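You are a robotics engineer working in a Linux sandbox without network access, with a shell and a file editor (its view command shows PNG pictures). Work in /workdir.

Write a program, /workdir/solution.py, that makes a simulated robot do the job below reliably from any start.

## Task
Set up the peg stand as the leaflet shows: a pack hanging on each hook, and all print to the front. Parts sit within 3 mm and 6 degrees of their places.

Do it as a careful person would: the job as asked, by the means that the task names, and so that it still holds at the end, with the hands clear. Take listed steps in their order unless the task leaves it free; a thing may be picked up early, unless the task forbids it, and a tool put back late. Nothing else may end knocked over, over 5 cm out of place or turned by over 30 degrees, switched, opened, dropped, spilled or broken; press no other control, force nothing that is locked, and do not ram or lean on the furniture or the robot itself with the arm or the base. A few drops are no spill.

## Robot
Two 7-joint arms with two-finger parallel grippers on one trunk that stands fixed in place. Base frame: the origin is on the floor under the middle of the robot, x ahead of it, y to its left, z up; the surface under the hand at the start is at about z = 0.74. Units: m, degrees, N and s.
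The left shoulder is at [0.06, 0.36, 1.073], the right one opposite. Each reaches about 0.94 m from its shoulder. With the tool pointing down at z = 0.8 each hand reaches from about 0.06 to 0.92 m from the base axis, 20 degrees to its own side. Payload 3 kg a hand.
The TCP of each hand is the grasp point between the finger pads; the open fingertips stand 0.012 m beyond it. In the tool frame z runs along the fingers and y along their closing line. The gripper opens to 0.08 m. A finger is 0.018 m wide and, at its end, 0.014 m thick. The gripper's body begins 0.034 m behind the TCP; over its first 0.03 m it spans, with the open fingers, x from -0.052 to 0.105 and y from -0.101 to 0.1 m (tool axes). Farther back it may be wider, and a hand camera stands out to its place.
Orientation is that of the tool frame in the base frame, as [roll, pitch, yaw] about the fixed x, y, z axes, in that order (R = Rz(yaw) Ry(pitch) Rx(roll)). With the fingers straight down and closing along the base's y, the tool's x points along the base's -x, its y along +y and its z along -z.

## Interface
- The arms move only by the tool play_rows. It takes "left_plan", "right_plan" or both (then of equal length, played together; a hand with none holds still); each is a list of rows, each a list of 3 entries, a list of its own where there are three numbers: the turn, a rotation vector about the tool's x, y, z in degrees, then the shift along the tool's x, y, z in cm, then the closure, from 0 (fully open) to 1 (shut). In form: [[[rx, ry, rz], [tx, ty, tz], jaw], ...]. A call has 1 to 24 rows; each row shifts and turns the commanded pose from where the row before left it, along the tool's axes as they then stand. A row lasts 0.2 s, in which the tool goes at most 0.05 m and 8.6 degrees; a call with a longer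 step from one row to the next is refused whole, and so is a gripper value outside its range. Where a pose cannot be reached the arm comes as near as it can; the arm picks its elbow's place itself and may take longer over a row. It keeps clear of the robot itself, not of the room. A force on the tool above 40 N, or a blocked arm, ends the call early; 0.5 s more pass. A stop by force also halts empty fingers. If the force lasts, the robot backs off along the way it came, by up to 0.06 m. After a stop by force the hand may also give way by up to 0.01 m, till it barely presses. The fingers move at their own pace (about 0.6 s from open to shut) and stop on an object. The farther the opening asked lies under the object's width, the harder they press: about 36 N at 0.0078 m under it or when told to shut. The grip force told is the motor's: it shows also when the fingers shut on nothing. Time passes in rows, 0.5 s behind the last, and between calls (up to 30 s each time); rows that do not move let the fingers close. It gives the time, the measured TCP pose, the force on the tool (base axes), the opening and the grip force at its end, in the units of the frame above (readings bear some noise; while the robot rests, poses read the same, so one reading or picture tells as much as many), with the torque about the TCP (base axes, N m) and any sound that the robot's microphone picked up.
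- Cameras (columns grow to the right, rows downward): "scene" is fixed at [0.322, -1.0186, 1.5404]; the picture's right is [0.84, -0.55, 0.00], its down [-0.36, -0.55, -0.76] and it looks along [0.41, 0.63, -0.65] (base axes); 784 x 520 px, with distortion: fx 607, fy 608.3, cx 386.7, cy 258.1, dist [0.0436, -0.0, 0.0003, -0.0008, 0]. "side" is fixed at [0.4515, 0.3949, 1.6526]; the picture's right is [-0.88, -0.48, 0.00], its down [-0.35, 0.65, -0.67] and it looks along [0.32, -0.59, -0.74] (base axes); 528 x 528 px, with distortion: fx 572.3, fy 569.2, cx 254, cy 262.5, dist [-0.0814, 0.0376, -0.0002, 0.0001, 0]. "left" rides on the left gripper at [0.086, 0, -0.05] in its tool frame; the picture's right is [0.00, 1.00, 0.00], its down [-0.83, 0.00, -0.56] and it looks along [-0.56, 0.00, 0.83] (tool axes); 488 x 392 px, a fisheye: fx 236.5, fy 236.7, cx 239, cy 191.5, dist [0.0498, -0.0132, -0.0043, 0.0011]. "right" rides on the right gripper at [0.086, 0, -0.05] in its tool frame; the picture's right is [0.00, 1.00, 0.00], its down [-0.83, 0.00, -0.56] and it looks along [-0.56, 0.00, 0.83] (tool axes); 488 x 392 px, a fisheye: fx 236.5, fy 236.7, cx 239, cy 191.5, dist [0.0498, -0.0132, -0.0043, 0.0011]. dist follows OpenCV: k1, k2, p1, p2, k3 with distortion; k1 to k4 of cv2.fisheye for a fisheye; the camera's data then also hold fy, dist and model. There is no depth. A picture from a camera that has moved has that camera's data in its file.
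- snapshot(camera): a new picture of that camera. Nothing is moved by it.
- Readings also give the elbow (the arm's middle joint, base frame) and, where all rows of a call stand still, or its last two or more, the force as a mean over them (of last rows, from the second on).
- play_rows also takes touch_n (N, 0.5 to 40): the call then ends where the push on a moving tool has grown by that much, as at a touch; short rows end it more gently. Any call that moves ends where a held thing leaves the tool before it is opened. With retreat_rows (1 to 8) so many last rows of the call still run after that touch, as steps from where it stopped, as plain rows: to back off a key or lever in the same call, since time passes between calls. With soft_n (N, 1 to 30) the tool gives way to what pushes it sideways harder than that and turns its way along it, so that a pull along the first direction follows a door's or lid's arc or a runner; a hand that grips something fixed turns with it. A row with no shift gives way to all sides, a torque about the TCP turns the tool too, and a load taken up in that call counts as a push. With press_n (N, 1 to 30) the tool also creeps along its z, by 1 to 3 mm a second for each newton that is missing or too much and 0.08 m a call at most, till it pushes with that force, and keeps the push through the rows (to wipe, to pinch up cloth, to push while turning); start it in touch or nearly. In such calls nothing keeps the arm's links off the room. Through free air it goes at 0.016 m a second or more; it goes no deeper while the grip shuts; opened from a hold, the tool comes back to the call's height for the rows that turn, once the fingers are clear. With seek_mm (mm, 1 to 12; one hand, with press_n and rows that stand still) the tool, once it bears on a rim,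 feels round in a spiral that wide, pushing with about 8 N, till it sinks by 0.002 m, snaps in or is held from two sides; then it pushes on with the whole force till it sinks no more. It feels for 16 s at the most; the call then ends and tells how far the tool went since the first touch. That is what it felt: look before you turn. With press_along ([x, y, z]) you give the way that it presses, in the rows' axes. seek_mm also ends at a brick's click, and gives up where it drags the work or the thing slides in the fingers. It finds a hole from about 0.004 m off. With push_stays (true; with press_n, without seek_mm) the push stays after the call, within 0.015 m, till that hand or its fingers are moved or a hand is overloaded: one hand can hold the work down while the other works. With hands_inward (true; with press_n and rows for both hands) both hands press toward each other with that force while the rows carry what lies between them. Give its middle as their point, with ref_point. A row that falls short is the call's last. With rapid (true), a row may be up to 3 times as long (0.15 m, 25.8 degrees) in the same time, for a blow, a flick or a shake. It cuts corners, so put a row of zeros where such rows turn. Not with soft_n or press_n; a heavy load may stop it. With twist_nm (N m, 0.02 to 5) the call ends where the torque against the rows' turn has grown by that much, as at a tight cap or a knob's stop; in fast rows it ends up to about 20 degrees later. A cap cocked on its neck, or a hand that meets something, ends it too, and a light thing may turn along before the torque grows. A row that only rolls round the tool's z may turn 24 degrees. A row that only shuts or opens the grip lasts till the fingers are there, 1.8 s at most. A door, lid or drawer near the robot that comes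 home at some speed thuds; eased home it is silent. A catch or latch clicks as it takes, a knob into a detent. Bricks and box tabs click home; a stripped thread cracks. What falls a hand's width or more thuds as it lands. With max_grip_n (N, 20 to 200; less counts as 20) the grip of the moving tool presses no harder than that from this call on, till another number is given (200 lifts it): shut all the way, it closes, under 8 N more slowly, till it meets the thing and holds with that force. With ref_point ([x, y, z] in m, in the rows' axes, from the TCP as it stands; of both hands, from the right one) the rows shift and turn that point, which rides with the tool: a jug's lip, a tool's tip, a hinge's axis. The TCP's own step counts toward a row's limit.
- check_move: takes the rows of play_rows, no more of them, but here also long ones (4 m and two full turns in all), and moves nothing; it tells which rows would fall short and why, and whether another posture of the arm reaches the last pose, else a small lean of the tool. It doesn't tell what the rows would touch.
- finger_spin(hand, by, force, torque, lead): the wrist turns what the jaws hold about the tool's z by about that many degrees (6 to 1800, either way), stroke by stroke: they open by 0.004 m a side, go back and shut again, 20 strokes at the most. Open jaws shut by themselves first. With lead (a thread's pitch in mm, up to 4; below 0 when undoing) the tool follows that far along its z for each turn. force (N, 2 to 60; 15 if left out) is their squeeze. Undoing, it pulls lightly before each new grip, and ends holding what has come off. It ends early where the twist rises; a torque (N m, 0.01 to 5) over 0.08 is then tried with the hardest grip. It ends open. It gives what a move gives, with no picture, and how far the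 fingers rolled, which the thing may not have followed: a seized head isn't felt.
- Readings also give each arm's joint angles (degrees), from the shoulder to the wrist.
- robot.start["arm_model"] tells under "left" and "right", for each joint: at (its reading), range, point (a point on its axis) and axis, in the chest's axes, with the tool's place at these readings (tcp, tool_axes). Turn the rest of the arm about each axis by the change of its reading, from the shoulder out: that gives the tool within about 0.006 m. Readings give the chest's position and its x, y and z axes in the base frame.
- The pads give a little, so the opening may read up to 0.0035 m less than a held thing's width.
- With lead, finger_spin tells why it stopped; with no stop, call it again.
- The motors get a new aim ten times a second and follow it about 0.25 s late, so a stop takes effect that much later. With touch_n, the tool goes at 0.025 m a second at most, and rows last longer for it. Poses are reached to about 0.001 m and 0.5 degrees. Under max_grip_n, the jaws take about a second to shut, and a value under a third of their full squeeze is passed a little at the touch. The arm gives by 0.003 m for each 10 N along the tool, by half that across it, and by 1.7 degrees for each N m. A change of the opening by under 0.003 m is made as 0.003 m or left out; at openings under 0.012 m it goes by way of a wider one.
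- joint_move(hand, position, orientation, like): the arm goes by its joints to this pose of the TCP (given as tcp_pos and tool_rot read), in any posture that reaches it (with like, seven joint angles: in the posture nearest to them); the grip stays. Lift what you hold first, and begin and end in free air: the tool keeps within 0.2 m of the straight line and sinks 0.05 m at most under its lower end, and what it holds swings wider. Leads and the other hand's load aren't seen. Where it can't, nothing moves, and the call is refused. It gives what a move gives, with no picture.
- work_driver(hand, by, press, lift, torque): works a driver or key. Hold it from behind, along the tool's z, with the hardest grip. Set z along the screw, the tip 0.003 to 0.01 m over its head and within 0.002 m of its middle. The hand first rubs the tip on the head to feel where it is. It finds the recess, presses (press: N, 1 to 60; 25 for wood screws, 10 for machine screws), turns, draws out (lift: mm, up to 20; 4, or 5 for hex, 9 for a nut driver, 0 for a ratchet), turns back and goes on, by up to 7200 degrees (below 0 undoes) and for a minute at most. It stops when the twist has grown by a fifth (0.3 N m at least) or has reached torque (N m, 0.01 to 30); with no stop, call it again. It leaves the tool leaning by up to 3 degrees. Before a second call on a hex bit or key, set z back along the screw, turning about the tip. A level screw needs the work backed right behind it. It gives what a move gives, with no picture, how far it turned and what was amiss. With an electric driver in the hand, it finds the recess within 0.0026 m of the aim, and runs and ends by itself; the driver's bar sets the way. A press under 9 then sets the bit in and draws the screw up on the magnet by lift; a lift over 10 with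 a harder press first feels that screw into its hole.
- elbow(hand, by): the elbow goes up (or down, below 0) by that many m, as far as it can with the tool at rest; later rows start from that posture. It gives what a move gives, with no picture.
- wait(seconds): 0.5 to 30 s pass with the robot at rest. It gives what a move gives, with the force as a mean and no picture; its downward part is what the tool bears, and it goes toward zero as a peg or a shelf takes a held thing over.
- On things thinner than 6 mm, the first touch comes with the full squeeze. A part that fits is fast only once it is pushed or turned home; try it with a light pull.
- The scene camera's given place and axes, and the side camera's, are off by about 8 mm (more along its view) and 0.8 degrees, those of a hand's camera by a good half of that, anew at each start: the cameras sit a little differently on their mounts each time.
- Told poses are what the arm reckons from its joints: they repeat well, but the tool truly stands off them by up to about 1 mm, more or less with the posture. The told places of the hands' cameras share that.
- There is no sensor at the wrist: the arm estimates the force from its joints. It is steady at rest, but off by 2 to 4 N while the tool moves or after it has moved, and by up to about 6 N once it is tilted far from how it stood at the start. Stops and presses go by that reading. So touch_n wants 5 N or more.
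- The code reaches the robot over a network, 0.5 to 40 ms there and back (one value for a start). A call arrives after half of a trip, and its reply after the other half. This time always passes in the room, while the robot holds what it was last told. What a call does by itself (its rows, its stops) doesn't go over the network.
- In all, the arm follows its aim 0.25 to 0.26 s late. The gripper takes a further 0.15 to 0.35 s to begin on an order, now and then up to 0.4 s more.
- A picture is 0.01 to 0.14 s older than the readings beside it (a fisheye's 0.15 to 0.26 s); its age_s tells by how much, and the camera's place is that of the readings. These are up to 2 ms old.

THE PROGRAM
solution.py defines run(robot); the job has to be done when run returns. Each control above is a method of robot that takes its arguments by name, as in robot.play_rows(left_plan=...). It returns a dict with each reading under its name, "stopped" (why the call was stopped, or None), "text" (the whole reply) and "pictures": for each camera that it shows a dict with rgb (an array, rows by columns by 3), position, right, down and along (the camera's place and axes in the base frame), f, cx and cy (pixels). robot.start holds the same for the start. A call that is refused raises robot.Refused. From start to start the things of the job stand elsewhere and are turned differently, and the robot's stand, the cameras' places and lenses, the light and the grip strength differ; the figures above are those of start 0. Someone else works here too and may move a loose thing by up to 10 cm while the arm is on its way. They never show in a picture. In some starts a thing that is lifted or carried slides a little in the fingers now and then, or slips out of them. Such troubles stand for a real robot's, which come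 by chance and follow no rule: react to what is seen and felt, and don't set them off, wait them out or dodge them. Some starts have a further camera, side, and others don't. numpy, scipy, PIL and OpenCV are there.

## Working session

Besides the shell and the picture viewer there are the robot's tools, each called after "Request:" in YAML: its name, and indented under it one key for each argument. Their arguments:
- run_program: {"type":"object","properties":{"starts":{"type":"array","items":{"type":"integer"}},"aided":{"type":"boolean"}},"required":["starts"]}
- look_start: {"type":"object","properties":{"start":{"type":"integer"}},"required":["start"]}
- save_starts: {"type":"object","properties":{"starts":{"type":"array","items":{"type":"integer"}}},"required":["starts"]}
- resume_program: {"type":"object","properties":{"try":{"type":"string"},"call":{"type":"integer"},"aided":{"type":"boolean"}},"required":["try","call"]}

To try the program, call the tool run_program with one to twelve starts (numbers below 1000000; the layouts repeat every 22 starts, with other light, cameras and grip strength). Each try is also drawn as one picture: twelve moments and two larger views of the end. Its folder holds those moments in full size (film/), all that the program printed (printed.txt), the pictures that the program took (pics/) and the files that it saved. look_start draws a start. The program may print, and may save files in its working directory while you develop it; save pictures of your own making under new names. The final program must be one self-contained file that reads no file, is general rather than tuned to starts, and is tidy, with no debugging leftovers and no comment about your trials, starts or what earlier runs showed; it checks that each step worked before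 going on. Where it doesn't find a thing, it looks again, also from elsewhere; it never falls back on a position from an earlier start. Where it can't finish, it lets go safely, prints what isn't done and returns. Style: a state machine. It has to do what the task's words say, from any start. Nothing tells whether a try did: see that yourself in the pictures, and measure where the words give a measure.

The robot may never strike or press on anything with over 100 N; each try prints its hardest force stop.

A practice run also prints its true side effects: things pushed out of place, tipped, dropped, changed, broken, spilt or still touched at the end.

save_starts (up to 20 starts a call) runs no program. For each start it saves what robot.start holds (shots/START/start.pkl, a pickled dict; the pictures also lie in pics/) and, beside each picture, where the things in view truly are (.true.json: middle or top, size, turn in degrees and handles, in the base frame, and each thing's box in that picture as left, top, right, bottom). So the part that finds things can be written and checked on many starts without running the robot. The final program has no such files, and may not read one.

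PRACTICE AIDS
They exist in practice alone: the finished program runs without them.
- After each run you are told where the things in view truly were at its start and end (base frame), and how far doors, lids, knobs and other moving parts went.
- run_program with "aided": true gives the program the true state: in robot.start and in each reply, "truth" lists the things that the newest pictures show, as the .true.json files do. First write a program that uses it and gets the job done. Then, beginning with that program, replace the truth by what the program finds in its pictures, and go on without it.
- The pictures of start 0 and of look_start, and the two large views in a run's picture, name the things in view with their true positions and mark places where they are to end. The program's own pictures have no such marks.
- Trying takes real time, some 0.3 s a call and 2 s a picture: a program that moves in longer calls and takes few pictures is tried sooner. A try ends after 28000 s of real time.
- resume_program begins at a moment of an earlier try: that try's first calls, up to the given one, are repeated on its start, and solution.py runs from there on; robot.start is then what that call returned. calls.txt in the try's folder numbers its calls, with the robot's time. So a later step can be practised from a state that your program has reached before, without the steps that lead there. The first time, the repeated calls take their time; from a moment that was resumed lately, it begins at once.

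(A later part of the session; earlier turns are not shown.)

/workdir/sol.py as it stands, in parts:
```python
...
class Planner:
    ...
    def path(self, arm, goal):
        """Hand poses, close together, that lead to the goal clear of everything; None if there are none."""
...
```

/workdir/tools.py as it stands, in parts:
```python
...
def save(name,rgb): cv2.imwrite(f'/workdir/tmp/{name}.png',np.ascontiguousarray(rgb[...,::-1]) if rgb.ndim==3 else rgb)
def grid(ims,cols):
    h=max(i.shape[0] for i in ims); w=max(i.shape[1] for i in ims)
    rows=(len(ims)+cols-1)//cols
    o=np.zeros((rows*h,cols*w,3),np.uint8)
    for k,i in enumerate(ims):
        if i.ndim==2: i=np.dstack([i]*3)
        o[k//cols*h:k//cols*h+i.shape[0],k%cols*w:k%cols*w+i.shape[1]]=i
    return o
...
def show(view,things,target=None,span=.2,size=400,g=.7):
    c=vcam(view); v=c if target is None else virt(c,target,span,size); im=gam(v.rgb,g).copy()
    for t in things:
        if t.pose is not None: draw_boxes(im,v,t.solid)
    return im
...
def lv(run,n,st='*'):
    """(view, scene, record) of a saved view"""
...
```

```bash
cd /workdir && cat src/z_dev.py t_fall.py lg.sh sm.sh build.sh tools.py; grep -n "insert_header\|posts" runs/017_start7/log.txt | head
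```

```text
# ================================================================ development only
import pickle, time, copy, base64, zlib, traceback, sys, io
np.set_printoptions(precision=1, suppress=True, linewidth=220)
DEV = dict(log=None, t=0.0, n=0, calls=0, truth=[], job=None, cpu=time.process_time())
PACKCOL = {'pack of hair pins': 'red', 'pack of hair ties': 'blue', 'pack of hair clips': 'yellow'}
def log(*a):
    print('%6.1f #%d' % (DEV['t'], DEV['calls']), *a, file=DEV['log']); DEV['log'].flush()
def perr(T, U):
    return np.r_[(T[:3, 3] - U[:3, 3]) * 1e3, np.degrees(turn_vector(T @ inverse(U)))].round(1)
def pstr(T):
    return 'None' if T is None else '(%.4f %.4f %.4f)' % tuple(T[:3, 3]) + str(Rotation.from_matrix(T[:3, :3]).as_euler('xyz', degrees=True).round(1))
CENTRE = {FRAME: ('peg stand frame', (-40, 0, 108)), HOOK: ('display hook', (-30, 0, -5)), HEADER: ('header board', (0, 0, 35))}
CENTRE.update({PACKS[c]: (n, (0, 0, 53)) for n, c in PACKCOL.items()})
def vs_truth(thing):
    if thing.pose is None or thing.shape not in CENTRE: return ''
    name, c = CENTRE[thing.shape]; mine = (thing.pose @ shift(*c))[:3, 3]
    ts = [t for t in DEV['truth'] if t['name'] == name]
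    if not ts: return ''
    t = min(ts, key=lambda t: length(mine - t['centre']))
    return 'ERR %s yaw %.1f tilt %.1f/%s' % (((mine - t['centre']) * 1e3).round(1), (heading(thing.pose) - t['yaw'] - 90 + 180) % 360 - 180, np.degrees(np.arccos(np.clip(thing.pose[2, 2], -1, 1))), t.get('tilt'))
class Spy:
    def __init__(s, robot): s.r = robot; s.start = robot.start; s.Refused = robot.Refused
    def play_rows(s, **k):
        r = s.r.play_rows(**k); DEV['t'] = r['t']; DEV['calls'] += 1
        side = 'left' if 'left_plan' in k else 'right'
        snd = [l for l in r['text'].split('\n') if 'sound' in l or 'thud' in l or 'heard' in l]
        if r['stopped'] and 'as much as was asked' not in r['stopped'] or snd: log('   STOP', side, (r['stopped'] or '')[:130], 'F', r[side + '_contact_force'], snd)
        return r
    def snapshot(s, **k):
        r = s.r.snapshot(**k); DEV['calls'] += 1; DEV['truth'] = (r.get('truth') or []) + [t for t in DEV['truth'] if DEV.get('tt') == DEV['calls'] - 2 and t['name'] not in [u['name'] for u in r.get('truth') or []]]; DEV['tt'] = DEV['calls']
        return r
def wrap(cls, name, after):
    f = getattr(cls, name)
    def g(*a, **k):
        r = f(*a, **k); after(r, *a, **k); return r
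    setattr(cls, name, g)
def _look(v, arm):
    DEV['n'] += 1; v.n = DEV['n']; sc = DEV['job'].scene
    pickle.dump(dict(rgb=v.rgb, hand=v.hand, parts=tuple(v.robot_parts), side=arm.side, w=arm.width, mount_error=arm.camera.mount_error, wood=arm.camera.wood, told=arm.camera.told_mount,
                     focal=arm.camera.focal, centre=arm.camera.centre, bend=arm.camera.bend, truth=DEV['truth'], poses=[t.pose for t in sc.things], held=[bool(t.carrier) for t in sc.things],
                     grasp=arm.grasp and tuple(arm.grasp), margins=None if sc.table is None else (sc.table.margins * 200).astype(np.uint8)), open('v%03d.pkl' % v.n, 'wb'))
wrap(Arm, 'look', _look)
wrap(View, '__init__', lambda r, s, c, rgb, *a: setattr(s, 'rgb', rgb))
_pol = Scene._polish
def _polish(s, thing, ev, *a):
    r = _pol(s, thing, ev, *a); DEV.setdefault('merits', []).append(round(float(r.merit), 2)); return r
Scene._polish = _polish
def merits(): return DEV.pop('merits', [])
_follow = Scene.follow
def follow(s, thing, views, spread):
    b = thing.pose; r = _follow(s, thing, views, spread)
    log('   follow', thing.name, [v.n for v in views], r, merits(), 'moved', perr(thing.pose, b), vs_truth(thing)); return r
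Scene.follow = follow
_measure = Scene.measure
def measure(s, priors, views, *a, **k):
    b = {t: t.pose for t in priors}; r = _measure(s, priors, views, *a, **k)
    for t in priors:
        if r[t] < .55 or abs(perr(t.pose, b[t])).max() > 1 or len(priors) > 1: log('   measure', t.name, [v.n for v in views], 'met %.2f' % r[t], 'moved', perr(t.pose, b[t]), vs_truth(t))
    return r
Scene.measure = measure
wrap(Scene, 'find', lambda r, s, t, v: log('   find', t.name, [x.n for x in v], merits(), pstr(t.pose), vs_truth(t)))
wrap(Thing, 'lose', lambda r, t: log('   LOST', t.name, pstr(t.last_pose)))
wrap(Arm, 'jaws', lambda r, a, w, **k: k and log('   jaws', a.side, w, k, '->', a.width, 'F', a.force))
def _feel(r, a, hands, *x, **k): (r or length(a.force) > 5) and log('   feel', a.side, r, 'left', perr(a.pose, hands[-1]), 'F', a.force)
wrap(Arm, 'feel', _feel)
def _move(r, a, hands, *x, **k):
    e = perr(a.pose, hands[-1])
    if length(e[:3]) > 1.8: log('   move', a.side, len(hands), pstr(hands[-1]), e, 'q', np.degrees(a.joints).round().astype(int))
wrap(Arm, 'move', _move)
def _ins(r, s, arm, base=None):
    if arm.held is s.scene.header and base: log('   header in seat', perr(arm.held.pose, s.scene.header_place()))
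wrap(Skills, 'inspect', _ins)
def gdesc(g):
    T = g.pose; return '%s%s from%s cam%s' % ('xyz'[abs(T[:3, 1]).argmax()], (T[:3, 3] * 1e3).round().astype(int), (-T[:3, 2] * 100).round().astype(int), (T[:3, 0] * 10).round().astype(int))
wrap(Planner, 'route', lambda r, *a: log('   route', 'NONE' if r is None else ' | '.join(
    '%s %s %s %s' % (s.site.kind, pstr(s.site.way[0]) if s.site.kind in ('table', 'hand-over') else 'lean%d' % round(angle_between(s.site.lean, np.eye(3))), s.arm.side, gdesc(s.grasp) if s.grasp else '') for s in r)))
SHAPES = dict(FRAME=FRAME, RACK=RACK, HOLDER=HOLDER, HOOK=HOOK, HEADER=HEADER, LEAFLET=LEAFLET, **PACKS)
class P(pickle.Pickler):
    def persistent_id(s, o):
        if isinstance(o, Spy): return 'robot'
        if isinstance(o, Shape): return [k for k, v in SHAPES.items() if v is o][0]
        if isinstance(o, np.ndarray) and o.size > 50000 and o.dtype != np.uint8: return 'big'
        if isinstance(o, type) and o.__name__ in globals() and globals()[o.__name__] is o: return 'class:' + o.__name__
def save_state(job, name):
    g, t = job.planner.grasps, job.scene.table; job.planner.grasps = None
    if t: t.small = np.rint(t.margins * 1000).clip(0, 255).astype(np.uint8)
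    f = io.BytesIO(); P(f).dump((job, DEV['n'])); job.planner.grasps = g
    open('state_%04d_%s.bin' % (DEV['calls'], name), 'wb').write(zlib.compress(f.getvalue()))
def load_state(blob, robot):
    class U(pickle.Unpickler):
        def persistent_load(s, k): return robot if k == 'robot' else None if k == 'big' else globals()[k[6:]] if k.startswith('class:') else SHAPES[k]
    job, DEV['n'] = U(io.BytesIO(zlib.decompress(blob))).load()
    job.planner.grasps = Planner(job.scene, job.skills.arms).grasps
    t = job.scene.table; t.margins = t.small / 1000.
    t.grid = np.stack(np.meshgrid([TABLE_Z], np.arange(0.2, 1.4, t.CELL), np.arange(-1.2, 0.8, t.CELL), indexing="ij"), -1)[..., [1, 2, 0]]
    for a in job.skills.arms:
        c = a.camera; c.rays = c._rays(); c.usable = (c.rays[..., 2] > math.cos(60 * DEG)) & ((c.rays @ c.told_mount[2, :3]) > 0.26)
    return job
def spy_state(name):
    f = getattr(Job, name)
    def g(job):
        log(name.upper(), job.task and (job.task.thing.name, job.task.slot), 'cpu %.0f' % (time.process_time() - DEV['cpu']))
        if name in ('choose', 'plan', 'recover'): save_state(job, name)
        if name == 'plan' and DEV.get('at_plan'): DEV['at_plan'](job)
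        try: return f(job)
        except Trouble as e: log('TROUBLE', e); raise
    setattr(Job, name, g)
for st in State:
    if st is not State.DONE: spy_state(st.name.lower())
RESUME = None
def run(robot):
    DEV['log'] = open('log.txt', 'w'); spy = Spy(robot)
    try:
        if RESUME:
            job = DEV['job'] = load_state(base64.b64decode(RESUME[0]), spy); DEV['calls'] = RESUME[2]
            job.run(State[RESUME[1].upper()])
        else:
            job = DEV['job'] = Job(spy); job.run()
        sc = job.scene
        log('END', [(t.name, perr(t.pose, p)) for t, p in [(sc.packs[k], sc.pack_place(k)) for k in range(3)] + [(sc.header, sc.header_place())] if t.pose is not None])
    except Exception:
        log(traceback.format_exc()); print(traceback.format_exc()[-600:])
import sys; sys.path.insert(0,'/workdir')
from tools import *
import time
kind=sys.argv[1]; N=int(sys.argv[2]); seed=int(sys.argv[3]) if len(sys.argv)>3 else 0; verbose=len(sys.argv)>4
def cases(kind,N,seed):
    rng=np.random.default_rng(seed)
    for k in range(N):
        run,st=[(16,'1'),(16,'2'),(14,'10')][k%3]
        fs=sorted(glob.glob(rundir(run,st)+'state_*_plan.bin')); rng.shuffle(fs)
        for f in fs:
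            S,job=lstate(run,st,int(f.split('state_')[1][:4]),'plan')
            if kind in job.task.thing.name and not job.task.thing.carrier: break
        S.DEV['log']=open('/dev/null','w')
        th=job.task.thing; sc=job.scene; goal=job.planner.goals(*job.task)[0].way[-1]; a=th.middle; b=S.transform(goal,th.shape.middle[None])[0]
        if kind=='header': a=np.array([.625,.1,0]) if rng.random()<.7 else a
        while True:
            p=a+(b-a)*min(rng.uniform(0,1.4),1)+rng.normal(size=3)*0.025
            rests=th.shape.rests; r=rests[rng.choice({'hook':[1,2,3,3,4,4],'pack':[1,1,2,2,3,4],'header':[0,1]}[kind])]
            T=S.about(S.Z,rng.uniform(0,360))@r; over=S.OVER_FRAME.at(sc.frame.pose).contain(np.r_[p[:2],.8][None])[0]
            T=S.moved(T,np.r_[p[:2]-S.transform(T,th.shape.middle[None])[0,:2],.74+.012*over]); T[2,3]+=(sc.frame.pose[2,3]-.74)*over
            if th.shape.solid.at(S.moved(T,S.Z*.0015)).clearance(sc.obstacles(th))[0]>0: break
        th.pose=T
        for arm in job.skills.arms: arm.pose=S.PARKED[arm.side]; arm.joints=arm.kinematics.solve(arm.pose[None])[0][0]
        yield k,S,job,th,over
if __name__=='__main__':
  ok=0
  for k,S,job,th,over in cases(kind,N,seed):
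    t=time.time(); r=job.planner.route(th,job.planner.goals(*job.task)); ok+=bool(r)
    d=None if r or not hasattr(job.planner,'drag') else job.planner.drag(th)
    if verbose or not r: print(k,(th.middle-job.scene.frame.pose[:3,3])[:2].__mul__(1e3).round(),'plate' if over else 'table','up',th.pose[2,:3].round(),'z->',th.pose[:2,2].round(1),'%.0fs'%(time.time()-t), '-'.join(s.site.kind[:4]+s.arm.side[0] for s in r) if r else 'DRAG %s'%(d and ((d.hands[-1]-d.hands[1])[:2,3]*1e3).round(),))
  print(kind,ok,'of',N)
#!/bin/sh
# lg.sh RUN START [from-call [to-call]] : log lines, shortened
f=$(ls -d /workdir/runs/$(printf %03d $(expr $1 + 0))_start$2)/log.txt
awk -v a=${3:-0} -v b=${4:-99999} '{n=substr($2,2)+0; if ($2 !~ /^#/ || (n>=a && n<=b)) print}' $f | sed -E 's/^ *[0-9.]+ //; s/ +/ /g; s/\[ /[/g; s/ \]/]/g; s/-0\. /0 /g; s/\. / /g; s/\.\]/]/g; s/ cpu [0-9]+//' | cut -c1-${W:-170}
#!/bin/sh
# sm.sh RUN : one summary per start
for d in /workdir/runs/$(printf %03d $(expr $1 + 0))_start*; do s=${d##*start}; echo "== $s: $(tail -1 $d/log.txt | awk '{print $1,$2}') PUT $(grep -c ' PUT' $d/log.txt) pecks $(grep -c 'peck' $d/log.txt)"
W=${W:-150} /workdir/lg.sh $1 $s | grep -E 'TROUBLE|LOST|GIVE|Error|line [0-9]|thud|40 N|NONE' | head -${N:-8}; done
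#!/bin/sh
# build.sh [dev [extra.py ...] | final | resume STATEFILE [extra.py ...]]
cd /workdir; cat src/[a-h]_*.py > sol.py
m=$1; [ -n "$1" ] && shift
if [ "$m" = dev ]; then cat sol.py src/z_dev.py "$@" > solution.py
elif [ "$m" = resume ]; then f=$1; shift; cat sol.py src/z_dev.py "$@" > solution.py
  python3 -c "
import base64,sys,os
f='$f'; _,n,st=os.path.basename(f)[:-4].split('_',2)
print('RESUME = (%r, %r, %d)'%(base64.b64encode(open(f,'rb').read()).decode(),st,int(n)))" >> solution.py
elif [ "$m" = final ]; then cp sol.py solution.py; fi
import os; os.environ["OMP_NUM_THREADS"]=os.environ["OPENBLAS_NUM_THREADS"]="1"
import pickle, json, numpy as np, cv2, glob, os
def start(n): return pickle.load(open(f'/workdir/shots/{n}/start.pkl','rb'))
def truth(n):
    th={}
    out=[]
    for f in sorted(glob.glob(f'/workdir/shots/{n}/pics/*.true.json')):
        for t in json.load(open(f))['things']:
            k=(t['name'],tuple(t['centre']))
            if k not in th: th[k]=t
    return sorted(th.values(),key=lambda t:(t['name'],t['centre'][1]))
def save(name,rgb): cv2.imwrite(f'/workdir/tmp/{name}.png',np.ascontiguousarray(rgb[...,::-1]) if rgb.ndim==3 else rgb)
def grid(ims,cols):
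    h=max(i.shape[0] for i in ims); w=max(i.shape[1] for i in ims)
    rows=(len(ims)+cols-1)//cols
    o=np.zeros((rows*h,cols*w,3),np.uint8)
    for k,i in enumerate(ims):
        if i.ndim==2: i=np.dstack([i]*3)
        o[k//cols*h:k//cols*h+i.shape[0],k%cols*w:k%cols*w+i.shape[1]]=i
    return o
import sys; sys.path.insert(0,'/workdir/src')
from x_base import Cam, rv, Rz, Ry, Rx, tool
def shot(run,name,st='*'): return pickle.load(open(sorted(glob.glob(f'/workdir/runs/{run:03d}_start{st}/'))[0]+name+'.pkl','rb'))
def virt(c,target,span,size=600,up=(0,0,1)):
    """pinhole view from camera c towards target covering span metres at the target"""
    d=np.array(target)-c.p; D=np.linalg.norm(d); z=d/D
    x=np.cross(z,up); x/=np.linalg.norm(x); y=np.cross(z,x)
    f=size*D/span
    v=Cam(dict(position=c.p,right=x,down=y,along=z,f=f,cx=size/2-.5,cy=size/2-.5))
    uu,vv=np.meshgrid(np.arange(size),np.arange(size))
    m=c.proj(c.p+v.ray(np.dstack([uu,vv]))).astype(np.float32)
    v.rgb=cv2.remap(c.rgb,m[...,0],m[...,1],cv2.INTER_CUBIC)
    return v
def gam(im,g=0.7): return (255*(im/255.)**g).astype(np.uint8)
def draw_boxes(im,v,B,col=(0,255,0)):
    import itertools
    for T,h in zip(*B):
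        for a in range(3):
            for u,w in itertools.product((-1,1),repeat=2):
                p=np.zeros((8,3)); p[:,a]=np.linspace(-1,1,8); p[:,(a+1)%3]=u; p[:,(a+2)%3]=w
                P=(p*h)@T[:3,:3].T+T[:3,3]
                if not v.fish and ((P-v.p)@v.R[:,2]).min()<0.01: continue
                cv2.polylines(im,[(np.clip(v.proj(P),-3000,3000)*16).astype(np.int32)],False,col,1,cv2.LINE_AA,4)
    return im
PACKCOL={'pack of hair pins':'red','pack of hair ties':'blue','pack of hair clips':'yellow'}
def true_things(tr):
    import sol as S
    out=[]
    for t in tr:
        n=t['name']; T=S.moved(S.about(S.Z,t['yaw']+90),np.array(t['centre']))
        if n=='peg stand frame': out.append(('frame',S.FRAME,T@S.shift(40,0,-108)))
        elif n=='display hook': out.append(('hook',S.HOOK,T@S.shift(30,0,5)))
        elif n=='header board': out+= [('header',S.HEADER,T@S.shift(0,0,-35))]
        elif n=='leaflet': out.append(('leaflet',S.LEAFLET,T@S.shift(-96.5,0,-133)))
        elif n in PACKCOL: out.append((PACKCOL[n],S.PACKS[PACKCOL[n]],T@S.shift(0,0,-53)))
    return out
def all_truth(run,st,names):
    th={}
    for v in names:
        for t in shot(run,v,st)['truth']: th[(t['name'],tuple(t['centre']))]=t
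    return list(th.values())
def mkview(s,cam):
    import sol as S
    return S.View(cam,s['pic']['rgb'],S.pose(s['R'],s['p']),S.finger_boxes(s['w']).at(S.pose(s['R'],s['p'])))
def vcam(view):
    c=view.camera; F=view.frame
    return Cam(dict(rgb=view.image.clip(0,255).astype(np.uint8),position=F[:3,3],right=F[:3,0],down=F[:3,1],along=F[:3,2],f=c.focal[0],fy=c.focal[1],cx=c.centre[0],cy=c.centre[1],dist=c.bend,model='fisheye'))
def show(view,things,target=None,span=.2,size=400,g=.7):
    c=vcam(view); v=c if target is None else virt(c,target,span,size); im=gam(v.rgb,g).copy()
    for t in things:
        if t.pose is not None: draw_boxes(im,v,t.solid)
    return im
def perr(T,U):
    import sol as S
    return np.r_[(T[:3,3]-U[:3,3])*1e3,np.degrees(S.turn_vector(T@S.inverse(U)))].round(1)
np.set_printoptions(precision=2,suppress=True,linewidth=200)
# ---- dev-build views
_cams={}
def rundir(run,st='*'): return sorted(glob.glob(f'/workdir/runs/{run:03d}_start{st}/'))[0]
def lv(run,n,st='*'):
    """(view, scene, record) of a saved view"""
    import sol as S, math
    d=pickle.load(open(rundir(run,st)+'v%03d.pkl'%n,'rb'))
    key=(run,st,d['side'])
    if key not in _cams:
        c=S.Camera.__new__(S.Camera); c.focal,c.centre,c.bend,c.told_mount,c.wood=d['focal'],d['centre'],d['bend'],d['told'],d['wood']
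        c.size=d['rgb'].shape[1::-1]; c.rays=c._rays(); c.usable=(c.rays[...,2]>math.cos(60*S.DEG))&((c.rays@c.told_mount[2,:3])>0.26)
        c.mount_information=np.diag(np.array([4e-3,4e-3,7e-3]+[0.6*S.DEG]*3)**-2); _cams[key]=c
    c=_cams[key]; c.mount_error=d['mount_error']
    v=S.View(c,d['rgb'],d['hand'],S.Boxes(*d['parts'])); v.rgb=d['rgb']; v.n=n
    sc=S.Scene()
    for t,p in zip(sc.things,d['poses']): t.pose=p
    if d['margins'] is not None:
        t=sc.table=S.Table.__new__(S.Table); t.margins=d['margins']/200.
        t.grid=np.stack(np.meshgrid([S.TABLE_Z],np.arange(0.2,1.4,t.CELL),np.arange(-1.2,0.8,t.CELL),indexing="ij"),-1)[...,[1,2,0]]
    return v,sc,d
def tshow(v,d,target,span=.09,size=450,g=1.0,lines=True):
    """close view with the true things (upright assumed) drawn"""
    c=vcam(v); c.rgb=v.rgb; w=virt(c,target,span,size,up=-c.R[:,1]); im=gam(w.rgb,g).copy()
    if lines:
        for n,s,T in true_things(d['truth']):
            if np.linalg.norm(T[:3,3]-target)<0.25 and n!='leaflet': draw_boxes(im,w,s.solid.at(T))
    return im
def dotview(v,thing,others,target,span,size=450,gain=1.3):
    import sol as S
    c=vcam(v); c.rgb=v.rgb; w=virt(c,target,span,size,up=-c.R[:,1]); im=(gam(w.rgb,.8)*gain).clip(0,255).astype(np.uint8)
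    p,g,_,e,wt=S.edge_errors(v,thing,S.Boxes.join([t.solid for t in others]+[thing.solid,v.robot_parts]),2)
    for q,ee,ww in zip(w.proj(p),e,wt):
        cv2.circle(im,tuple((q*16).astype(int)),22,(0,255,0) if abs(ee)<.5 and ww>.5 else (255,0,0) if ww>.5 else (255,0,255),-1,cv2.LINE_AA,4)
    return im
def tthing(d,name,near=None):
    import sol as S
    c=[(s,T) for nm,s,T in true_things(d['truth']) if nm==name]
    s,T=min(c,key=lambda q:np.linalg.norm(q[1][:3,3]-(d['hand'][:3,3] if near is None else near)))
    t=S.Thing(name,s); t.pose=T; return t

def lstate(run,st,calls=None,name='*'):
    """the Job saved by a dev run (latest at or before that call), with the present code"""
    import importlib, types
    m=sys.modules.get('devsol')
    if m is None:
        m=sys.modules['devsol']=types.ModuleType('devsol'); exec(compile(open('/workdir/sol.py').read()+open('/workdir/src/z_dev.py').read(),'devsol','exec'),m.__dict__)
        m.DEV['log']=sys.stdout
    fs=[f for f in sorted(glob.glob(rundir(run,st)+'state_*_%s.bin'%name)) if calls is None or int(f.split('state_')[1][:4])<=calls]
    job=m.load_state(open(fs[-1],'rb').read(),None); m.DEV['job']=job
    return m,job
171: 389.3 #253    route origin lean0 left x[  0 126  64] from[ 0 21 98] cam[ 0 10 -2] | hand-over (0.6250 0.1000 0.9050)[0. 0. 0.] right x[ 0  0 68] from[  0 -67  74] cam[0 7 7] | posts lean0 right 
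182: 412.2 #265    route origin lean0 left x[  0 126  64] from[ 0 37 93] cam[ 0 -9  4] | hand-over (0.6250 0.1000 0.9050)[0. 0. 0.] right x[  0 -50  68] from[  0 -67  74] cam[0 7 7] | posts lean0 right 
190: 435.2 #281    route hand-over (0.6250 0.1000 0.9050)[0. 0. 0.] right x[  0 -50  68] from[  0 -67  74] cam[0 7 7] | posts lean0 right 
198: 470.2 #304    route posts lean0 right 
276: 584.0 #401    route posts lean0 right 
287: 606.3 #412    route origin lean0 right x[ 0  0 64] from[  0 -37  93] cam[0 9 4] | posts lean0 right 
295: 637.1 #429    route posts lean0 right 
306: 659.2 #448    route posts lean0 right 
```

```bash
cd /workdir && cat src/a_geometry.py; python -c "import mujoco" ; python -c "import pybullet"
```

```text
"""Set up the peg stand: hooks on the bar, a pack on each hook, the header in the posts.

Every thing is found and measured by fitting its shape to the hand cameras' pictures.
A planner chooses grasps, set-downs and hand-overs, and a state machine runs the steps,
checks each one and goes back where a thing has moved, slid or fallen.

Poses are 4 x 4 matrices in the base frame, in metres. A thing's own axes are: x towards
its back, y to its left as the robot faces its front, z up.
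"""
import itertools
import math
from collections import Counter, namedtuple
from enum import Enum

import cv2
import numpy as np
from scipy import ndimage
from scipy.linalg import block_diag
from scipy.spatial.transform import Rotation

MM = 0.001
DEG = math.pi / 180
TABLE_Z = 0.74
X, Y, Z = np.eye(3)


# ---------------------------------------------------------------- poses

def turn(vector):
    """Rotation matrices from rotation vectors."""
    vector = np.asarray(vector, float)
    return Rotation.from_rotvec(vector.reshape(-1, 3)).as_matrix().reshape(vector.shape + (3,))


def turn_vector(matrix):
    """Rotation vectors from rotation matrices or poses."""
    matrix = matrix[..., :3, :3]
    return Rotation.from_matrix(matrix.reshape(-1, 3, 3)).as_rotvec().reshape(matrix.shape[:-1])


def pose(rotation=np.eye(3), place=(0, 0, 0)):
    place = np.asarray(place, float)
    result = np.zeros(np.broadcast_shapes(rotation.shape[:-2], place.shape[:-1]) + (4, 4))
    result[..., :3, :3], result[..., :3, 3], result[..., 3, 3] = rotation, place, 1
    return result


def shift(*millimetres):
    return pose(place=np.array(millimetres, float) * MM)


def about(axis, degrees):
    return pose(turn(np.multiply.outer(np.multiply(degrees, DEG), axis)))


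def inverse(frame):
    back = np.swapaxes(frame[..., :3, :3], -1, -2)
    return pose(back, -(back @ frame[..., :3, 3:])[..., 0])


def transform(frame, points):
    """Points (n, 3) of one or many poses, in the frame that the poses are given in."""
    return points @ np.swapaxes(frame[..., :3, :3], -1, -2) + frame[..., None, :3, 3]


def moved(frame, offset):
    return pose(frame[..., :3, :3], frame[..., :3, 3] + offset)


def nudged(frame, step, pivot):
    """The pose shifted by step[:3] and turned by step[3:] about a point, in base axes."""
    rotation = turn(step[..., 3:])
    arm = (rotation @ (frame[..., :3, 3] - pivot)[..., None])[..., 0]
    return pose(rotation @ frame[..., :3, :3], pivot + arm + step[..., :3])


def length(vectors):
    return np.linalg.norm(vectors, axis=-1)


def unit(vectors):
    return vectors / (length(vectors)[..., None] + 1e-12)


def angle_between(first, second):
    """The turn from one pose to another, in degrees."""
    trace = (first[..., :3, :3] * second[..., :3, :3]).sum((-1, -2))
    return np.arccos(np.clip((trace - 1) / 2, -1, 1)) / DEG


def swing(start, end):
    """The shortest turn from one direction to another, as a rotation vector."""
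    normal = np.cross(start, end)
    return unit(normal) * np.arctan2(length(normal), (start * end).sum(-1))[..., None]


def heading(frame):
    return math.atan2(frame[1, 0], frame[0, 0]) / DEG


class Boxes(namedtuple("Boxes", "poses halves")):
    """Oriented boxes: the poses of their middles and their half sizes."""

    def at(self, frame):
        return Boxes(frame[..., None, :, :] @ self.poses, self.halves)

    @staticmethod
    def join(groups):
        groups = [Boxes(np.zeros((0, 4, 4)), np.zeros((0, 3)))] + list(groups)
        return Boxes(*(np.concatenate(parts) for parts in zip(*groups)))

    def local(self, points):
        return transform(inverse(self.poses), points)

    def contain(self, points):
        return (abs(self.local(points)) < self.halves[:, None]).all(-1).any(0)

    def lowest(self):
        return (self.poses[:, 2, 3] - (abs(self.poses[:, 2, :3]) * self.halves).sum(1)).min()

    def entry(self, eye, offsets):
        """Where the rays eye + t * offsets first meet a box, as t."""
        start = self.local(eye[None])
        slope = 1 / (offsets @ self.poses[:, :3, :3] + 1e-15)
        middle, spread = -start * slope, (self.halves[:, None] - 0.05 * MM) * abs(slope)
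        near, far = (middle - spread).max(-1), (middle + spread).min(-1)
        return np.where((far > near) & (near > 0), near, np.inf).min(0, initial=np.inf)

    def clearance(self, others, limit=0.04):
        """For each set (first axis) of these boxes, a lower bound of the gap to the others."""
        poses = self.poses.reshape((-1,) + self.poses.shape[-3:])
        halves = np.broadcast_to(self.halves, poses.shape[:2] + (3,))
        result = np.full(len(poses), limit)
        centres = others.local(poses[..., :3, 3].reshape(-1, 3))
        outside = length(np.maximum(abs(centres) - others.halves[:, None], 0))
        other, own = np.nonzero(outside < length(halves).ravel() + limit)
        a, b = others.halves[other], halves.reshape(-1, 3)[own]
        t = centres[other, own]
        r = np.swapaxes(others.poses[other, :3, :3], 1, 2) @ poses.reshape(-1, 4, 4)[own, :3, :3]
        s = abs(r)
        gap = np.maximum((abs(t) - a - np.einsum("nij,nj->ni", s, b)).max(1),
                         (abs(np.einsum("ni,nij->nj", t, r)) - b - np.einsum("ni,nij->nj", a, s)).max(1))
        for i, j in itertools.product(range(3), repeat=2):
            i1, i2, j1, j2 = (i + 1) % 3, (i + 2) % 3, (j + 1) % 3, (j + 2) % 3
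            size = np.hypot(r[:, i1, j], r[:, i2, j])
            apart = (abs(t[:, i2] * r[:, i1, j] - t[:, i1] * r[:, i2, j]) - a[:, i1] * s[:, i2, j]
                     - a[:, i2] * s[:, i1, j] - b[:, j1] * s[:, i, j2] - b[:, j2] * s[:, i, j1])
            gap = np.where(size > 0.05, np.maximum(gap, apart / (size + 1e-9)), gap)
        np.minimum.at(result, own // poses.shape[1], gap)
        return result


def box(x, y, z, frame=np.eye(4)):
    """One box from its extents in mm; a single number stands for plus and minus that."""
    span = np.array([(-e, e) if np.isscalar(e) else sorted(e) for e in (x, y, z)], float) * MM
    return Boxes((frame @ pose(place=span.mean(1)))[None], (np.diff(span, axis=1) / 2).T)Traceback (most recent call last):
  File "<string>", line 1, in <module>
    import pybullet
ModuleNotFoundError: No module named 'pybullet'
```

```bash
cd /workdir && python -c "import mujoco; print(mujoco.__version__)"; ./lg.sh 17 7 304 450 | grep -v "follow\|measure header" | cut -c1-140 | head -70
```

```text
3.10.0
#304 PLAN ('header', None)
#304 route posts lean0 right 
#304 PUT ('header', None)
#316 measure frame [78, 79] met 0.75 moved [0.3 -4 0.2 0.2 -0.1 -0] ERR [1.1 0.4 0.1] yaw -0.0 tilt 0.1/0
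#316 measure frame [78, 79] met 0.76 moved [-0.1 -0.1 0.1 0 0 -0] ERR [1 0.2 0.2] yaw -0.0 tilt 0.1/0
#316 header in seat [0.7 6.8 20.2 1.2 -0.1 0.5]
#321 measure frame [80, 81] met 0.74 moved [-0.2 -0.1 0 0 0 -0] ERR [0.9 0.3 -0.1] yaw -0.0 tilt 0.1/0
#321 header in seat [0.6 0.2 21.7 0 -0.3 -0]
#324 feel right False left [0.2 0.1 0.7 0.5 0.2 0.1] F [0.1 -1.1 5.2]
#328 measure frame [82, 83] met 0.74 moved [-0.2 -0.1 0 0 0 0] ERR [0.7 -0.2 0.3] yaw 0.0 tilt 0.1/0
#328 header in seat [0.4 6.3 4.2 4.9 0.1 0]
#334 measure frame [84, 85] met 0.72 moved [-0.2 -0.1 -0.2 0 0 0] ERR [0.9 0.3 -0.1] yaw -0.0 tilt 0.1/0
#334 header in seat [-0.1 6.7 4.4 4.8 0 -0.4]
#336 feel right False left [-0.5 0.4 1 0.5 0.1 0] F [0.7 -2.6 4.7]
#340 measure frame [86, 87] met 0.73 moved [-0.4 -0.1 -0.1 0 0 -0] ERR [0.7 0.6 0.1] yaw 0.0 tilt 0.1/0
#340 header in seat [-0.3 7 4.3 5 -0.2 -0.2]
#342 feel right False left [-0.5 0 1 0.7 0.1 -0.1] F [2.2 -1.9 5]
#346 measure frame [88, 89] met 0.73 moved [-0.3 -0.1 0 0 0 -0] ERR [0.8 0.4 -0.1] yaw -0.0 tilt 0.1/0
#346 header in seat [-0.4 6.9 4.5 4.9 0.2 -0.4]
#352 measure frame [90, 91] met 0.73 moved [-0.3 -0.1 0 0 0 0] ERR [0.7 0.6 0] yaw 0.1 tilt 0.1/0
#352 header in seat [-1.2 7 5.1 5.1 0.3 0.1]
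#358 measure frame [92, 93] met 0.72 moved [-0.3 -0.1 -0.1 0 0 0] ERR [0.6 0.4 -0.1] yaw -0.1 tilt 0.1/0
#358 header in seat [0.3 6.9 5.2 4.6 0.2 0.1]
#360 feel right False left [-0.6 2 1.3 0.9 0.1 0.5] F [0.8 1.9 5.2]
#364 measure frame [94, 95] met 0.70 moved [-0.2 -0.3 0 0 0 -0] ERR [0.7 0 0.1] yaw -0.1 tilt 0.1/0
#364 header in seat [-1.9 11.3 5.6 5.1 0 0.6]
#366 feel right False left [-0.4 5.6 0.7 1.1 0.2 0.3] F [-0.5 9 3.5]
#370 measure frame [96, 97] met 0.70 moved [-0.4 -0.4 0.1 0 0 -0] ERR [0.7 0.3 0.2] yaw -0.1 tilt 0.1/0
#370 header in seat [-0.7 13.4 5.4 5.1 0.6 0.1]
#372 feel right False left [-0.7 7.5 -0.8 1 0.4 0.6] F [1.2 10.7 2.1]
#376 measure frame [98, 99] met 0.61 moved [2.4 -2.4 -0.2 -0.1 -0.1 -1.1] ERR [0 -0.2 -0] yaw -0.3 tilt 0.2/0
#376 measure frame [98, 99] met 0.71 moved [0.3 0.8 0 0.1 0.2 0] ERR [0.7 0.5 0.1] yaw -0.2 tilt 0.0/0
#376 header in seat [-5.7 13.8 2.3 3.8 0.1 1.8]
#378 feel right False left [-1.3 8.2 0.8 1 0.6 0.3] F [0.7 11.3 5.4]
#382 measure frame [100, 101] met 0.69 moved [0.9 -1.9 0.2 -0.1 0 -0.3] ERR [1.5 -0.1 0.3] yaw -0.5 tilt 0.1/0
#382 measure frame [100, 101] met 0.69 moved [-0.2 0.4 0 0 0 -0] ERR [1.4 0.4 0.3] yaw -0.5 tilt 0.1/0
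#382 header in seat [-2 14.6 6.2 5.2 1.1 0.3]
#384 feel right False left [-0.5 6.7 -0.3 1.1 0.3 0.6] F [0.7 9.1 1.5]
#388 measure frame [102, 103] met 0.67 moved [3.5 -3.2 0 0.1 -0.1 -1.7] ERR [-0.2 1.2 0.2] yaw -0.2 tilt 0.1/0
#388 measure frame [102, 103] met 0.75 moved [0.4 0.5 -0.1 0 0.1 0] ERR [0.3 1.6 0.2] yaw -0.2 tilt 0.0/0
#388 header in seat [-6.1 14.1 1.6 3.7 -0.3 2.4]
#390 feel right False left [-0.7 7.4 -0.5 1.1 0.1 0.6] F [1.6 10.5 1.2]
#394 measure frame [104, 105] met 0.75 moved [2.9 -2.8 0 -0.1 0 -1.2] ERR [0.3 0.8 0.2] yaw -0.4 tilt 0.0/0
#394 measure frame [104, 105] met 0.76 moved [-0.2 0.2 -0.1 0 0 -0] ERR [0.2 1 0.2] yaw -0.4 tilt 0.0/0
#394 header in seat [-4.5 14.5 3.3 4.3 0.1 1.8]
#394 TROUBLE the header doesn't go into its slots
#394 RECOVER ('header', None)
#401 CHOOSE ('header', None)
#401 PLAN ('header', None)
#401 route posts lean0 right 
#401 PUT ('header', None)
#403 STOP right stopped in row 19 (right hand): the held thing left the tool; the commanded pose is now the measured one F [0.3, 0.1, -0.5] 
#403 LOST header (0.6226 -0.2513 1.0015)[-0.1 0.3 -4.2]
#403 TROUBLE the header slipped out of the fingers
#403 RECOVER ('header', None)
#403 CHOOSE ('header', None)
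#403 SEARCH ('header', None)
#412 find header [108, 109, 110] [0.28, 1.86, 1.86, 1.86, 1.86] (0.6221 -0.2447 0.7395)[0.1 -0.4 -4.4] ERR [0.9 1.3 -0.5] yaw -0.4 tilt 0.4/
#412 CHOOSE ('header', None)
#412 PLAN ('header', None)
#412 route origin lean0 right x[0 0 64] from[0 -37 93] cam[0 9 4] | posts lean0 right 
#412 PICK ('header', None)
#427 jaws right 0 {'max_grip_n': 200} -> 0.0033 F [1.4 0.2 2.7]
#429 jaws right 0 {'max_grip_n': 200} -> 0.0033 F [0.7 -1 2.4]
#429 PLAN ('header', None)
#429 route posts lean0 right 
#429 PUT ('header', None)
#433 move right 8 (0.8110 -0.2581 1.0264)[-180 -22 85.6] [0.7 -3.2 -1.2 -0.4 -0.2 -0.2] q [-146 -53 125 65 63 85 77]
#442 measure frame [116, 117] met 0.36 moved [7.1 -11.6 1.3 -0.5 -1.3 -3] ERR [-1.9 2.4 0.5] yaw 0.6 tilt 1.4/0
#442 TROUBLE the frame has moved
```

```bash
cd /workdir && for s in 4 6 8 9 11 12 13 14 17; do echo "== $s"; ./lg.sh 17 $s | grep "header in seat" | cut -c1-80; done; for s in 1 2; do echo "== $s"; ./lg.sh 16 $s | grep "header in seat" | cut -c1-80; done
```

```text
== 4
#394 header in seat [-0.6 0.1 21.3 0.7 -0.1 0.4]
#401 header in seat [0.2 0.2 -0.4 -0.1 0 0]
== 6
#317 header in seat [0.2 2 19.4 1 0.5 0.5]
#324 header in seat [0.2 0.1 -0.4 0 -0.1 0.1]
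== 8
#392 header in seat [-0.7 2.7 21.3 1.5 0 0.1]
#399 header in seat [0.2 0.6 0.1 0.2 -0.3 0.2]
== 9
#321 header in seat [2.4 -4 21 0.7 -0.3 0.4]
#326 header in seat [1 0.3 22.4 0.3 -0.1 0.4]
#333 header in seat [0.7 0.2 -0.5 0.1 -0.3 0]
== 11
#312 header in seat [-1.4 2.4 21.7 1.4 -0.6 0.1]
#319 header in seat [0.6 0 -0.3 0.1 -0.3 0.2]
== 12
#359 header in seat [0.4 0.9 19.7 1.1 -0.8 0]
#366 header in seat [0.7 -0.7 0.5 -0.3 -1.3 0.2]
== 13
#452 header in seat [-0.1 2 21 1 -0.3 0.9]
#459 header in seat [0 2.4 9.2 2.7 0.1 0]
#465 header in seat [0.7 0.2 -0.4 0 -0.5 0.1]
== 14
#347 header in seat [2.7 -4.1 20.1 0.8 0.6 0.5]
#352 header in seat [0.3 -0.6 21.8 -0.1 0.3 0.2]
#359 header in seat [0.2 1 -0.1 0.3 -0.2 -0.1]
== 17
#391 header in seat [1.6 0.4 18.5 0.2 0.6 0.4]
#396 header in seat [-2.6 0.3 23.5 -0.1 -0.5 0.1]
#401 header in seat [1.2 -0.6 21 -0.2 0 0.1]
#408 header in seat [0.1 0.4 -0.4 0 -0.1 0.1]
== 1
#341 header in seat [0.3 1.7 20.7 0.9 0.1 0.5]
#348 header in seat [0.2 0.8 -0.1 0 0 -0.1]
== 2
#348 header in seat [-0.3 1.1 22.3 0.4 -0.3 0.3]
#355 header in seat [-0.1 -0.7 1.2 -0.2 0.2 -0]
```

```bash
cd /workdir && ./lg.sh 17 7 320 376 | grep "header \[" | cut -c1-170 | head -24; cat > tmp/a.py <<'E'
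import sys; sys.path.insert(0,'/workdir')
from tools import *
ims=[]
for n in (82,83,96,97):
    v,sc,d=lv(17,n,'7')
    ims.append(show(v,[sc.header],None,g=.8))
save('a',grid(ims,2))
E
python tmp/a.py
```

```text
#321 follow header [80, 81] True [1.49, 1.49] moved [-0.2 0 -0.3 0 0.1 -0] ERR [1.1 -17.7 0.4] yaw -0.1 tilt 0.2/1
#321 measure header [80, 81] met 0.70 moved [0.2 0.1 -0.3 0 -0.1 0] ERR [1.3 -17.6 0.1] yaw -0.1 tilt 0.3/1
#328 follow header [82, 83] True [1.12, 1.54] moved [0 5.2 5.2 4.4 0 -0.1] ERR [1.8 -16.9 -0.9] yaw 0.0 tilt 4.9/5
#328 measure header [82, 83] met 0.72 moved [0.3 0.1 -0.3 0 -0.1 0] ERR [2.1 -16.8 -1.2] yaw 0.0 tilt 4.9/5
#334 follow header [84, 85] True [1.07, 1.49] moved [-0.2 6.8 4.7 4.1 0.1 -0.2] ERR [1.4 -15.1 -0.9] yaw -0.4 tilt 4.8/5
#334 measure header [84, 85] met 0.66 moved [0.3 0.1 -0.4 0 -0.2 -0] ERR [1.7 -15 -1.3] yaw -0.4 tilt 4.9/5
#340 follow header [86, 87] True [1.08, 1.5] moved [0.1 6.3 5.1 4.3 0 -0.3] ERR [0.9 -12.8 -0] yaw -0.2 tilt 5.0/5
#340 measure header [86, 87] met 0.69 moved [0.6 0.2 -0.3 0.1 -0.4 0] ERR [1.2 -12.6 -0.3] yaw -0.2 tilt 5.1/5
#346 follow header [88, 89] True [1.06, 1.45] moved [-0.4 6.3 4.4 4.1 0.4 -0.3] ERR [1 -11.7 -0.1] yaw -0.3 tilt 4.9/5
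#346 measure header [88, 89] met 0.62 moved [0.5 0.1 -0.1 0 -0.3 -0] ERR [1.4 -11.6 -0.3] yaw -0.4 tilt 4.9/5
#352 follow header [90, 91] True [1.06, 1.47] moved [-0.5 6.5 5.3 4.4 0.4 -0] ERR [1.4 -9.7 -0.1] yaw 0.2 tilt 5.2/5
#352 measure header [90, 91] met 0.62 moved [0.5 0.1 -0.5 0 -0.3 -0] ERR [1.7 -9.6 -0.6] yaw 0.2 tilt 5.2/5
#358 follow header [92, 93] True [1.06, 1.49] moved [-0.5 6.5 4.4 4 0.3 -0.1] ERR [0.5 -6.7 -0.4] yaw 0.1 tilt 4.7/5
#358 measure header [92, 93] met 0.63 moved [0.5 0.1 -0.2 0 -0.3 -0] ERR [0.9 -6.6 -0.6] yaw 0.1 tilt 4.6/5
#364 follow header [94, 95] True [1.07, 1.6] moved [-0.3 7.8 4.9 4.1 0.2 -0] ERR [1.4 -3.3 -0.2] yaw 0.4 tilt 5.0/5
#364 measure header [94, 95] met 0.64 moved [0.4 0.5 0.2 0.2 -0.3 0.1] ERR [1.6 -2.9 -0] yaw 0.5 tilt 5.2/5
#370 follow header [96, 97] True [1.1, 1.65] moved [-0.6 6.8 5.8 3.9 0.5 -0.3] ERR [0.6 -0.8 0.7] yaw -0.0 tilt 5.1/5
#370 measure header [96, 97] met 0.73 moved [0.4 0.3 -0.8 0 -0.1 -0] ERR [1 -0.6 -0.1] yaw -0.0 tilt 5.1/5
#376 follow header [98, 99] True [1.6, 1.52] moved [-0.4 4.1 3 2.8 0.1 0] ERR [1 0.1 0.5] yaw -0.5 tilt 3.9/4
#376 measure header [98, 99] met 0.75 moved [0.3 -0.1 0.2 0 -0.1 0] ERR [1.2 0 0.7] yaw -0.4 tilt 3.9/4
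```

View /workdir/tmp/a.png

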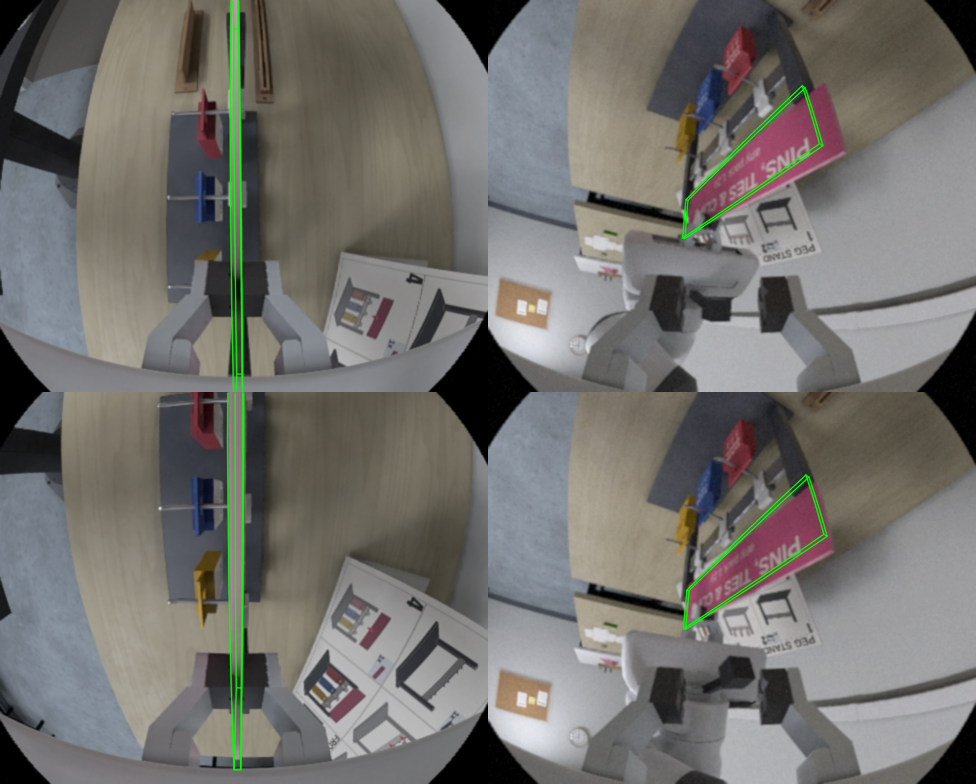

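```bash
cd /workdir && ./lg.sh 17 7 250 320 | grep -v "measure frame" | cut -c1-175; for s in 4 6 8 9 11 12 13 14 17; do echo "== $s: $(./lg.sh 17 $s | grep 'follow header' | sed -E 's/.*ERR \[([^]]*)\].*/\1/' | awk '{printf "%s ", $2}')"; done
```

```text
#251 CHECK ('yellow pack', 2)
#253 follow yellow pack [64] True [1.61] moved [0.7 0.1 0.7 0.2 0.3 0.4] ERR [0.8 -0.3 1.3] yaw 0.5 tilt 1.1/1
#253 measure yellow pack [64] met 0.88 moved [0 0 0 0 0 0] ERR [0.8 -0.3 1.3] yaw 0.5 tilt 1.1/1
#253 CHOOSE ('yellow pack', 2)
#253 PLAN ('header', None)
#253 route origin lean0 left x[0 126 64] from[0 21 98] cam[0 10 -2] | hand-over (0.6250 0.1000 0.9050)[0 0 0] right x[0 0 68] from[0 -67 74] cam[0 7 7] | posts lean0 righ
#253 PICK ('header', None)
#259 follow header [65] True [1.42, 1.91] moved [-0.1 -11.3 0.5 0 0.2 -0.1] ERR [0.9 -9.7 -0.1] yaw -0.1 tilt 0.0/0
#259 TROUBLE the header has moved
#259 RECOVER ('header', None)
#265 follow header [66, 67] True [1.72, 1.91] moved [0.8 -3.4 -0.2 -0.3 0 -0.3] ERR [1.7 -13 -0.3] yaw -0.3 tilt 0.3/0
#265 measure header [66, 67] met 0.73 moved [1.1 -0.7 -0.6 -0.4 -0.6 -0.4] ERR [2.4 -13.4 -0.9] yaw -0.7 tilt 0.9/0
#265 CHOOSE ('header', None)
#265 PLAN ('header', None)
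#265 route origin lean0 left x[0 126 64] from[0 37 93] cam[0 -9 4] | hand-over (0.6250 0.1000 0.9050)[0 0 0] right x[0 -50 68] from[0 -67 74] cam[0 7 7] | posts lean0 rig
#265 PICK ('header', None)
#269 follow header [68] True [0.42, 2.05] moved [-3.8 -1.6 0.9 0.7 0.6 0.7] ERR [-1 -15.5 0] yaw -0.0 tilt 0.0/0
#273 follow header [69, 68] True [2.08] moved [0.1 -1.4 0 0 -0.2 0] ERR [-1.1 -16.9 -0] yaw 0.0 tilt 0.2/0
#277 follow header [70, 69, 68] True [2.08] moved [0.6 -1.2 0 -0.1 -0.6 -0] ERR [-0.8 -18 -0] yaw -0.0 tilt 0.8/0
#279 jaws left 0 {'max_grip_n': 200} -> 0.004 F [1.1 -1.6 -0.6]
#281 jaws left 0 {'max_grip_n': 200} -> 0.004 F [-1.5 -0.3 -0.9]
#281 PLAN ('header', None)
#281 route hand-over (0.6250 0.1000 0.9050)[0 0 0] right x[0 -50 68] from[0 -67 74] cam[0 7 7] | posts lean0 right 
#281 HAND_OVER ('header', None)
#288 follow header [71, 72] True [1.84, 1.84] moved [-0.2 0.2 -0.6 0.1 -0.3 0] ERR [-0.3 -18.1 -1] yaw -0.0 tilt 0.2/0
#292 follow header [73, 71, 72] True [1.89, 1.89] moved [0.2 0.3 -0.1 0.1 0.1 0.1] ERR [0 -17.8 -1.1] yaw 0.0 tilt 0.3/0
#296 follow header [74, 73, 71, 72] True [1.93, 1.93] moved [0.1 0.2 -0.1 0 0.1 0] ERR [0.1 -17.6 -0.2] yaw 0.0 tilt 0.3/0
#300 follow header [75, 74, 73, 71, 72] True [1.94, 1.94] moved [0.1 0.1 -0.1 0 0 0] ERR [0.2 -18.5 0.7] yaw 0.1 tilt 0.3/1
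#302 jaws right 0 {'max_grip_n': 200} -> 0.0035 F [2.3 -2.1 3.5]
#304 PLAN ('header', None)
#304 route posts lean0 right 
#304 PUT ('header', None)
#312 follow header [76, 77] True [1.5, 1.52] moved [0.2 1.4 -1.2 1.1 -0.3 0.3] ERR [1.2 -17.8 -0.2] yaw 0.5 tilt 1.3/1
#316 follow header [78, 79] True [1.51, 1.53] moved [0 0 0 -0.1 0 -0] ERR [1.2 -17.9 -0.2] yaw 0.5 tilt 1.2/1
#316 measure header [78, 79] met 0.71 moved [0.2 0.1 0 0 -0.1 0] ERR [1.4 -17.8 -0.2] yaw 0.5 tilt 1.2/1
#316 header in seat [0.7 6.8 20.2 1.2 -0.1 0.5]
== 4: -1.5 -1.4 -0.9 0 0.3 0.4 0.6 1 1.1 0.8 1 0.9 
== 6: -1 -0.7 -0.2 -0.3 -0.3 -0.4 -0.4 -0.4 -0.3 -0.7 -0.1 -0.3 -0.5 
== 8: 0.5 0.5 0.5 -0.8 -0.9 -1 -1 -0.3 0.1 1 1.6 0.7 
== 9: -1.7 -9.8 0.4 1.2 1.2 1.2 1.2 1.1 1 1 0.2 -0.1 0.4 0.1 0.3 0.9 
== 11: -2.5 -2.3 -2.1 -1.2 -0.6 -0.2 -0.9 -0.5 -0.8 -0.4 -0.6 0.8 
== 12: -2.1 -2 -2.7 0.5 1 0.6 -0.2 0.6 -1.7 -1.9 -1.3 -1.5 -1.2 -1 -0.8 -0.7 -0.6 -0.6 -1.4 0.6 
== 13: -0.5 -0.4 0.4 -0.3 -0.3 -0.3 -0.4 -0.3 -0.2 -0.2 0.4 0.4 0.9 
== 14: -11.8 -0.6 0.9 1 1.1 1.2 1.1 1 0 0.4 0.1 -0.1 0.2 0.2 0.2 
== 17: -2.1 -1.9 -1 -0.3 -0.1 0.1 0.2 0 0.2 0.3 0.5 0.1 -0.1 0 -0.5 
```

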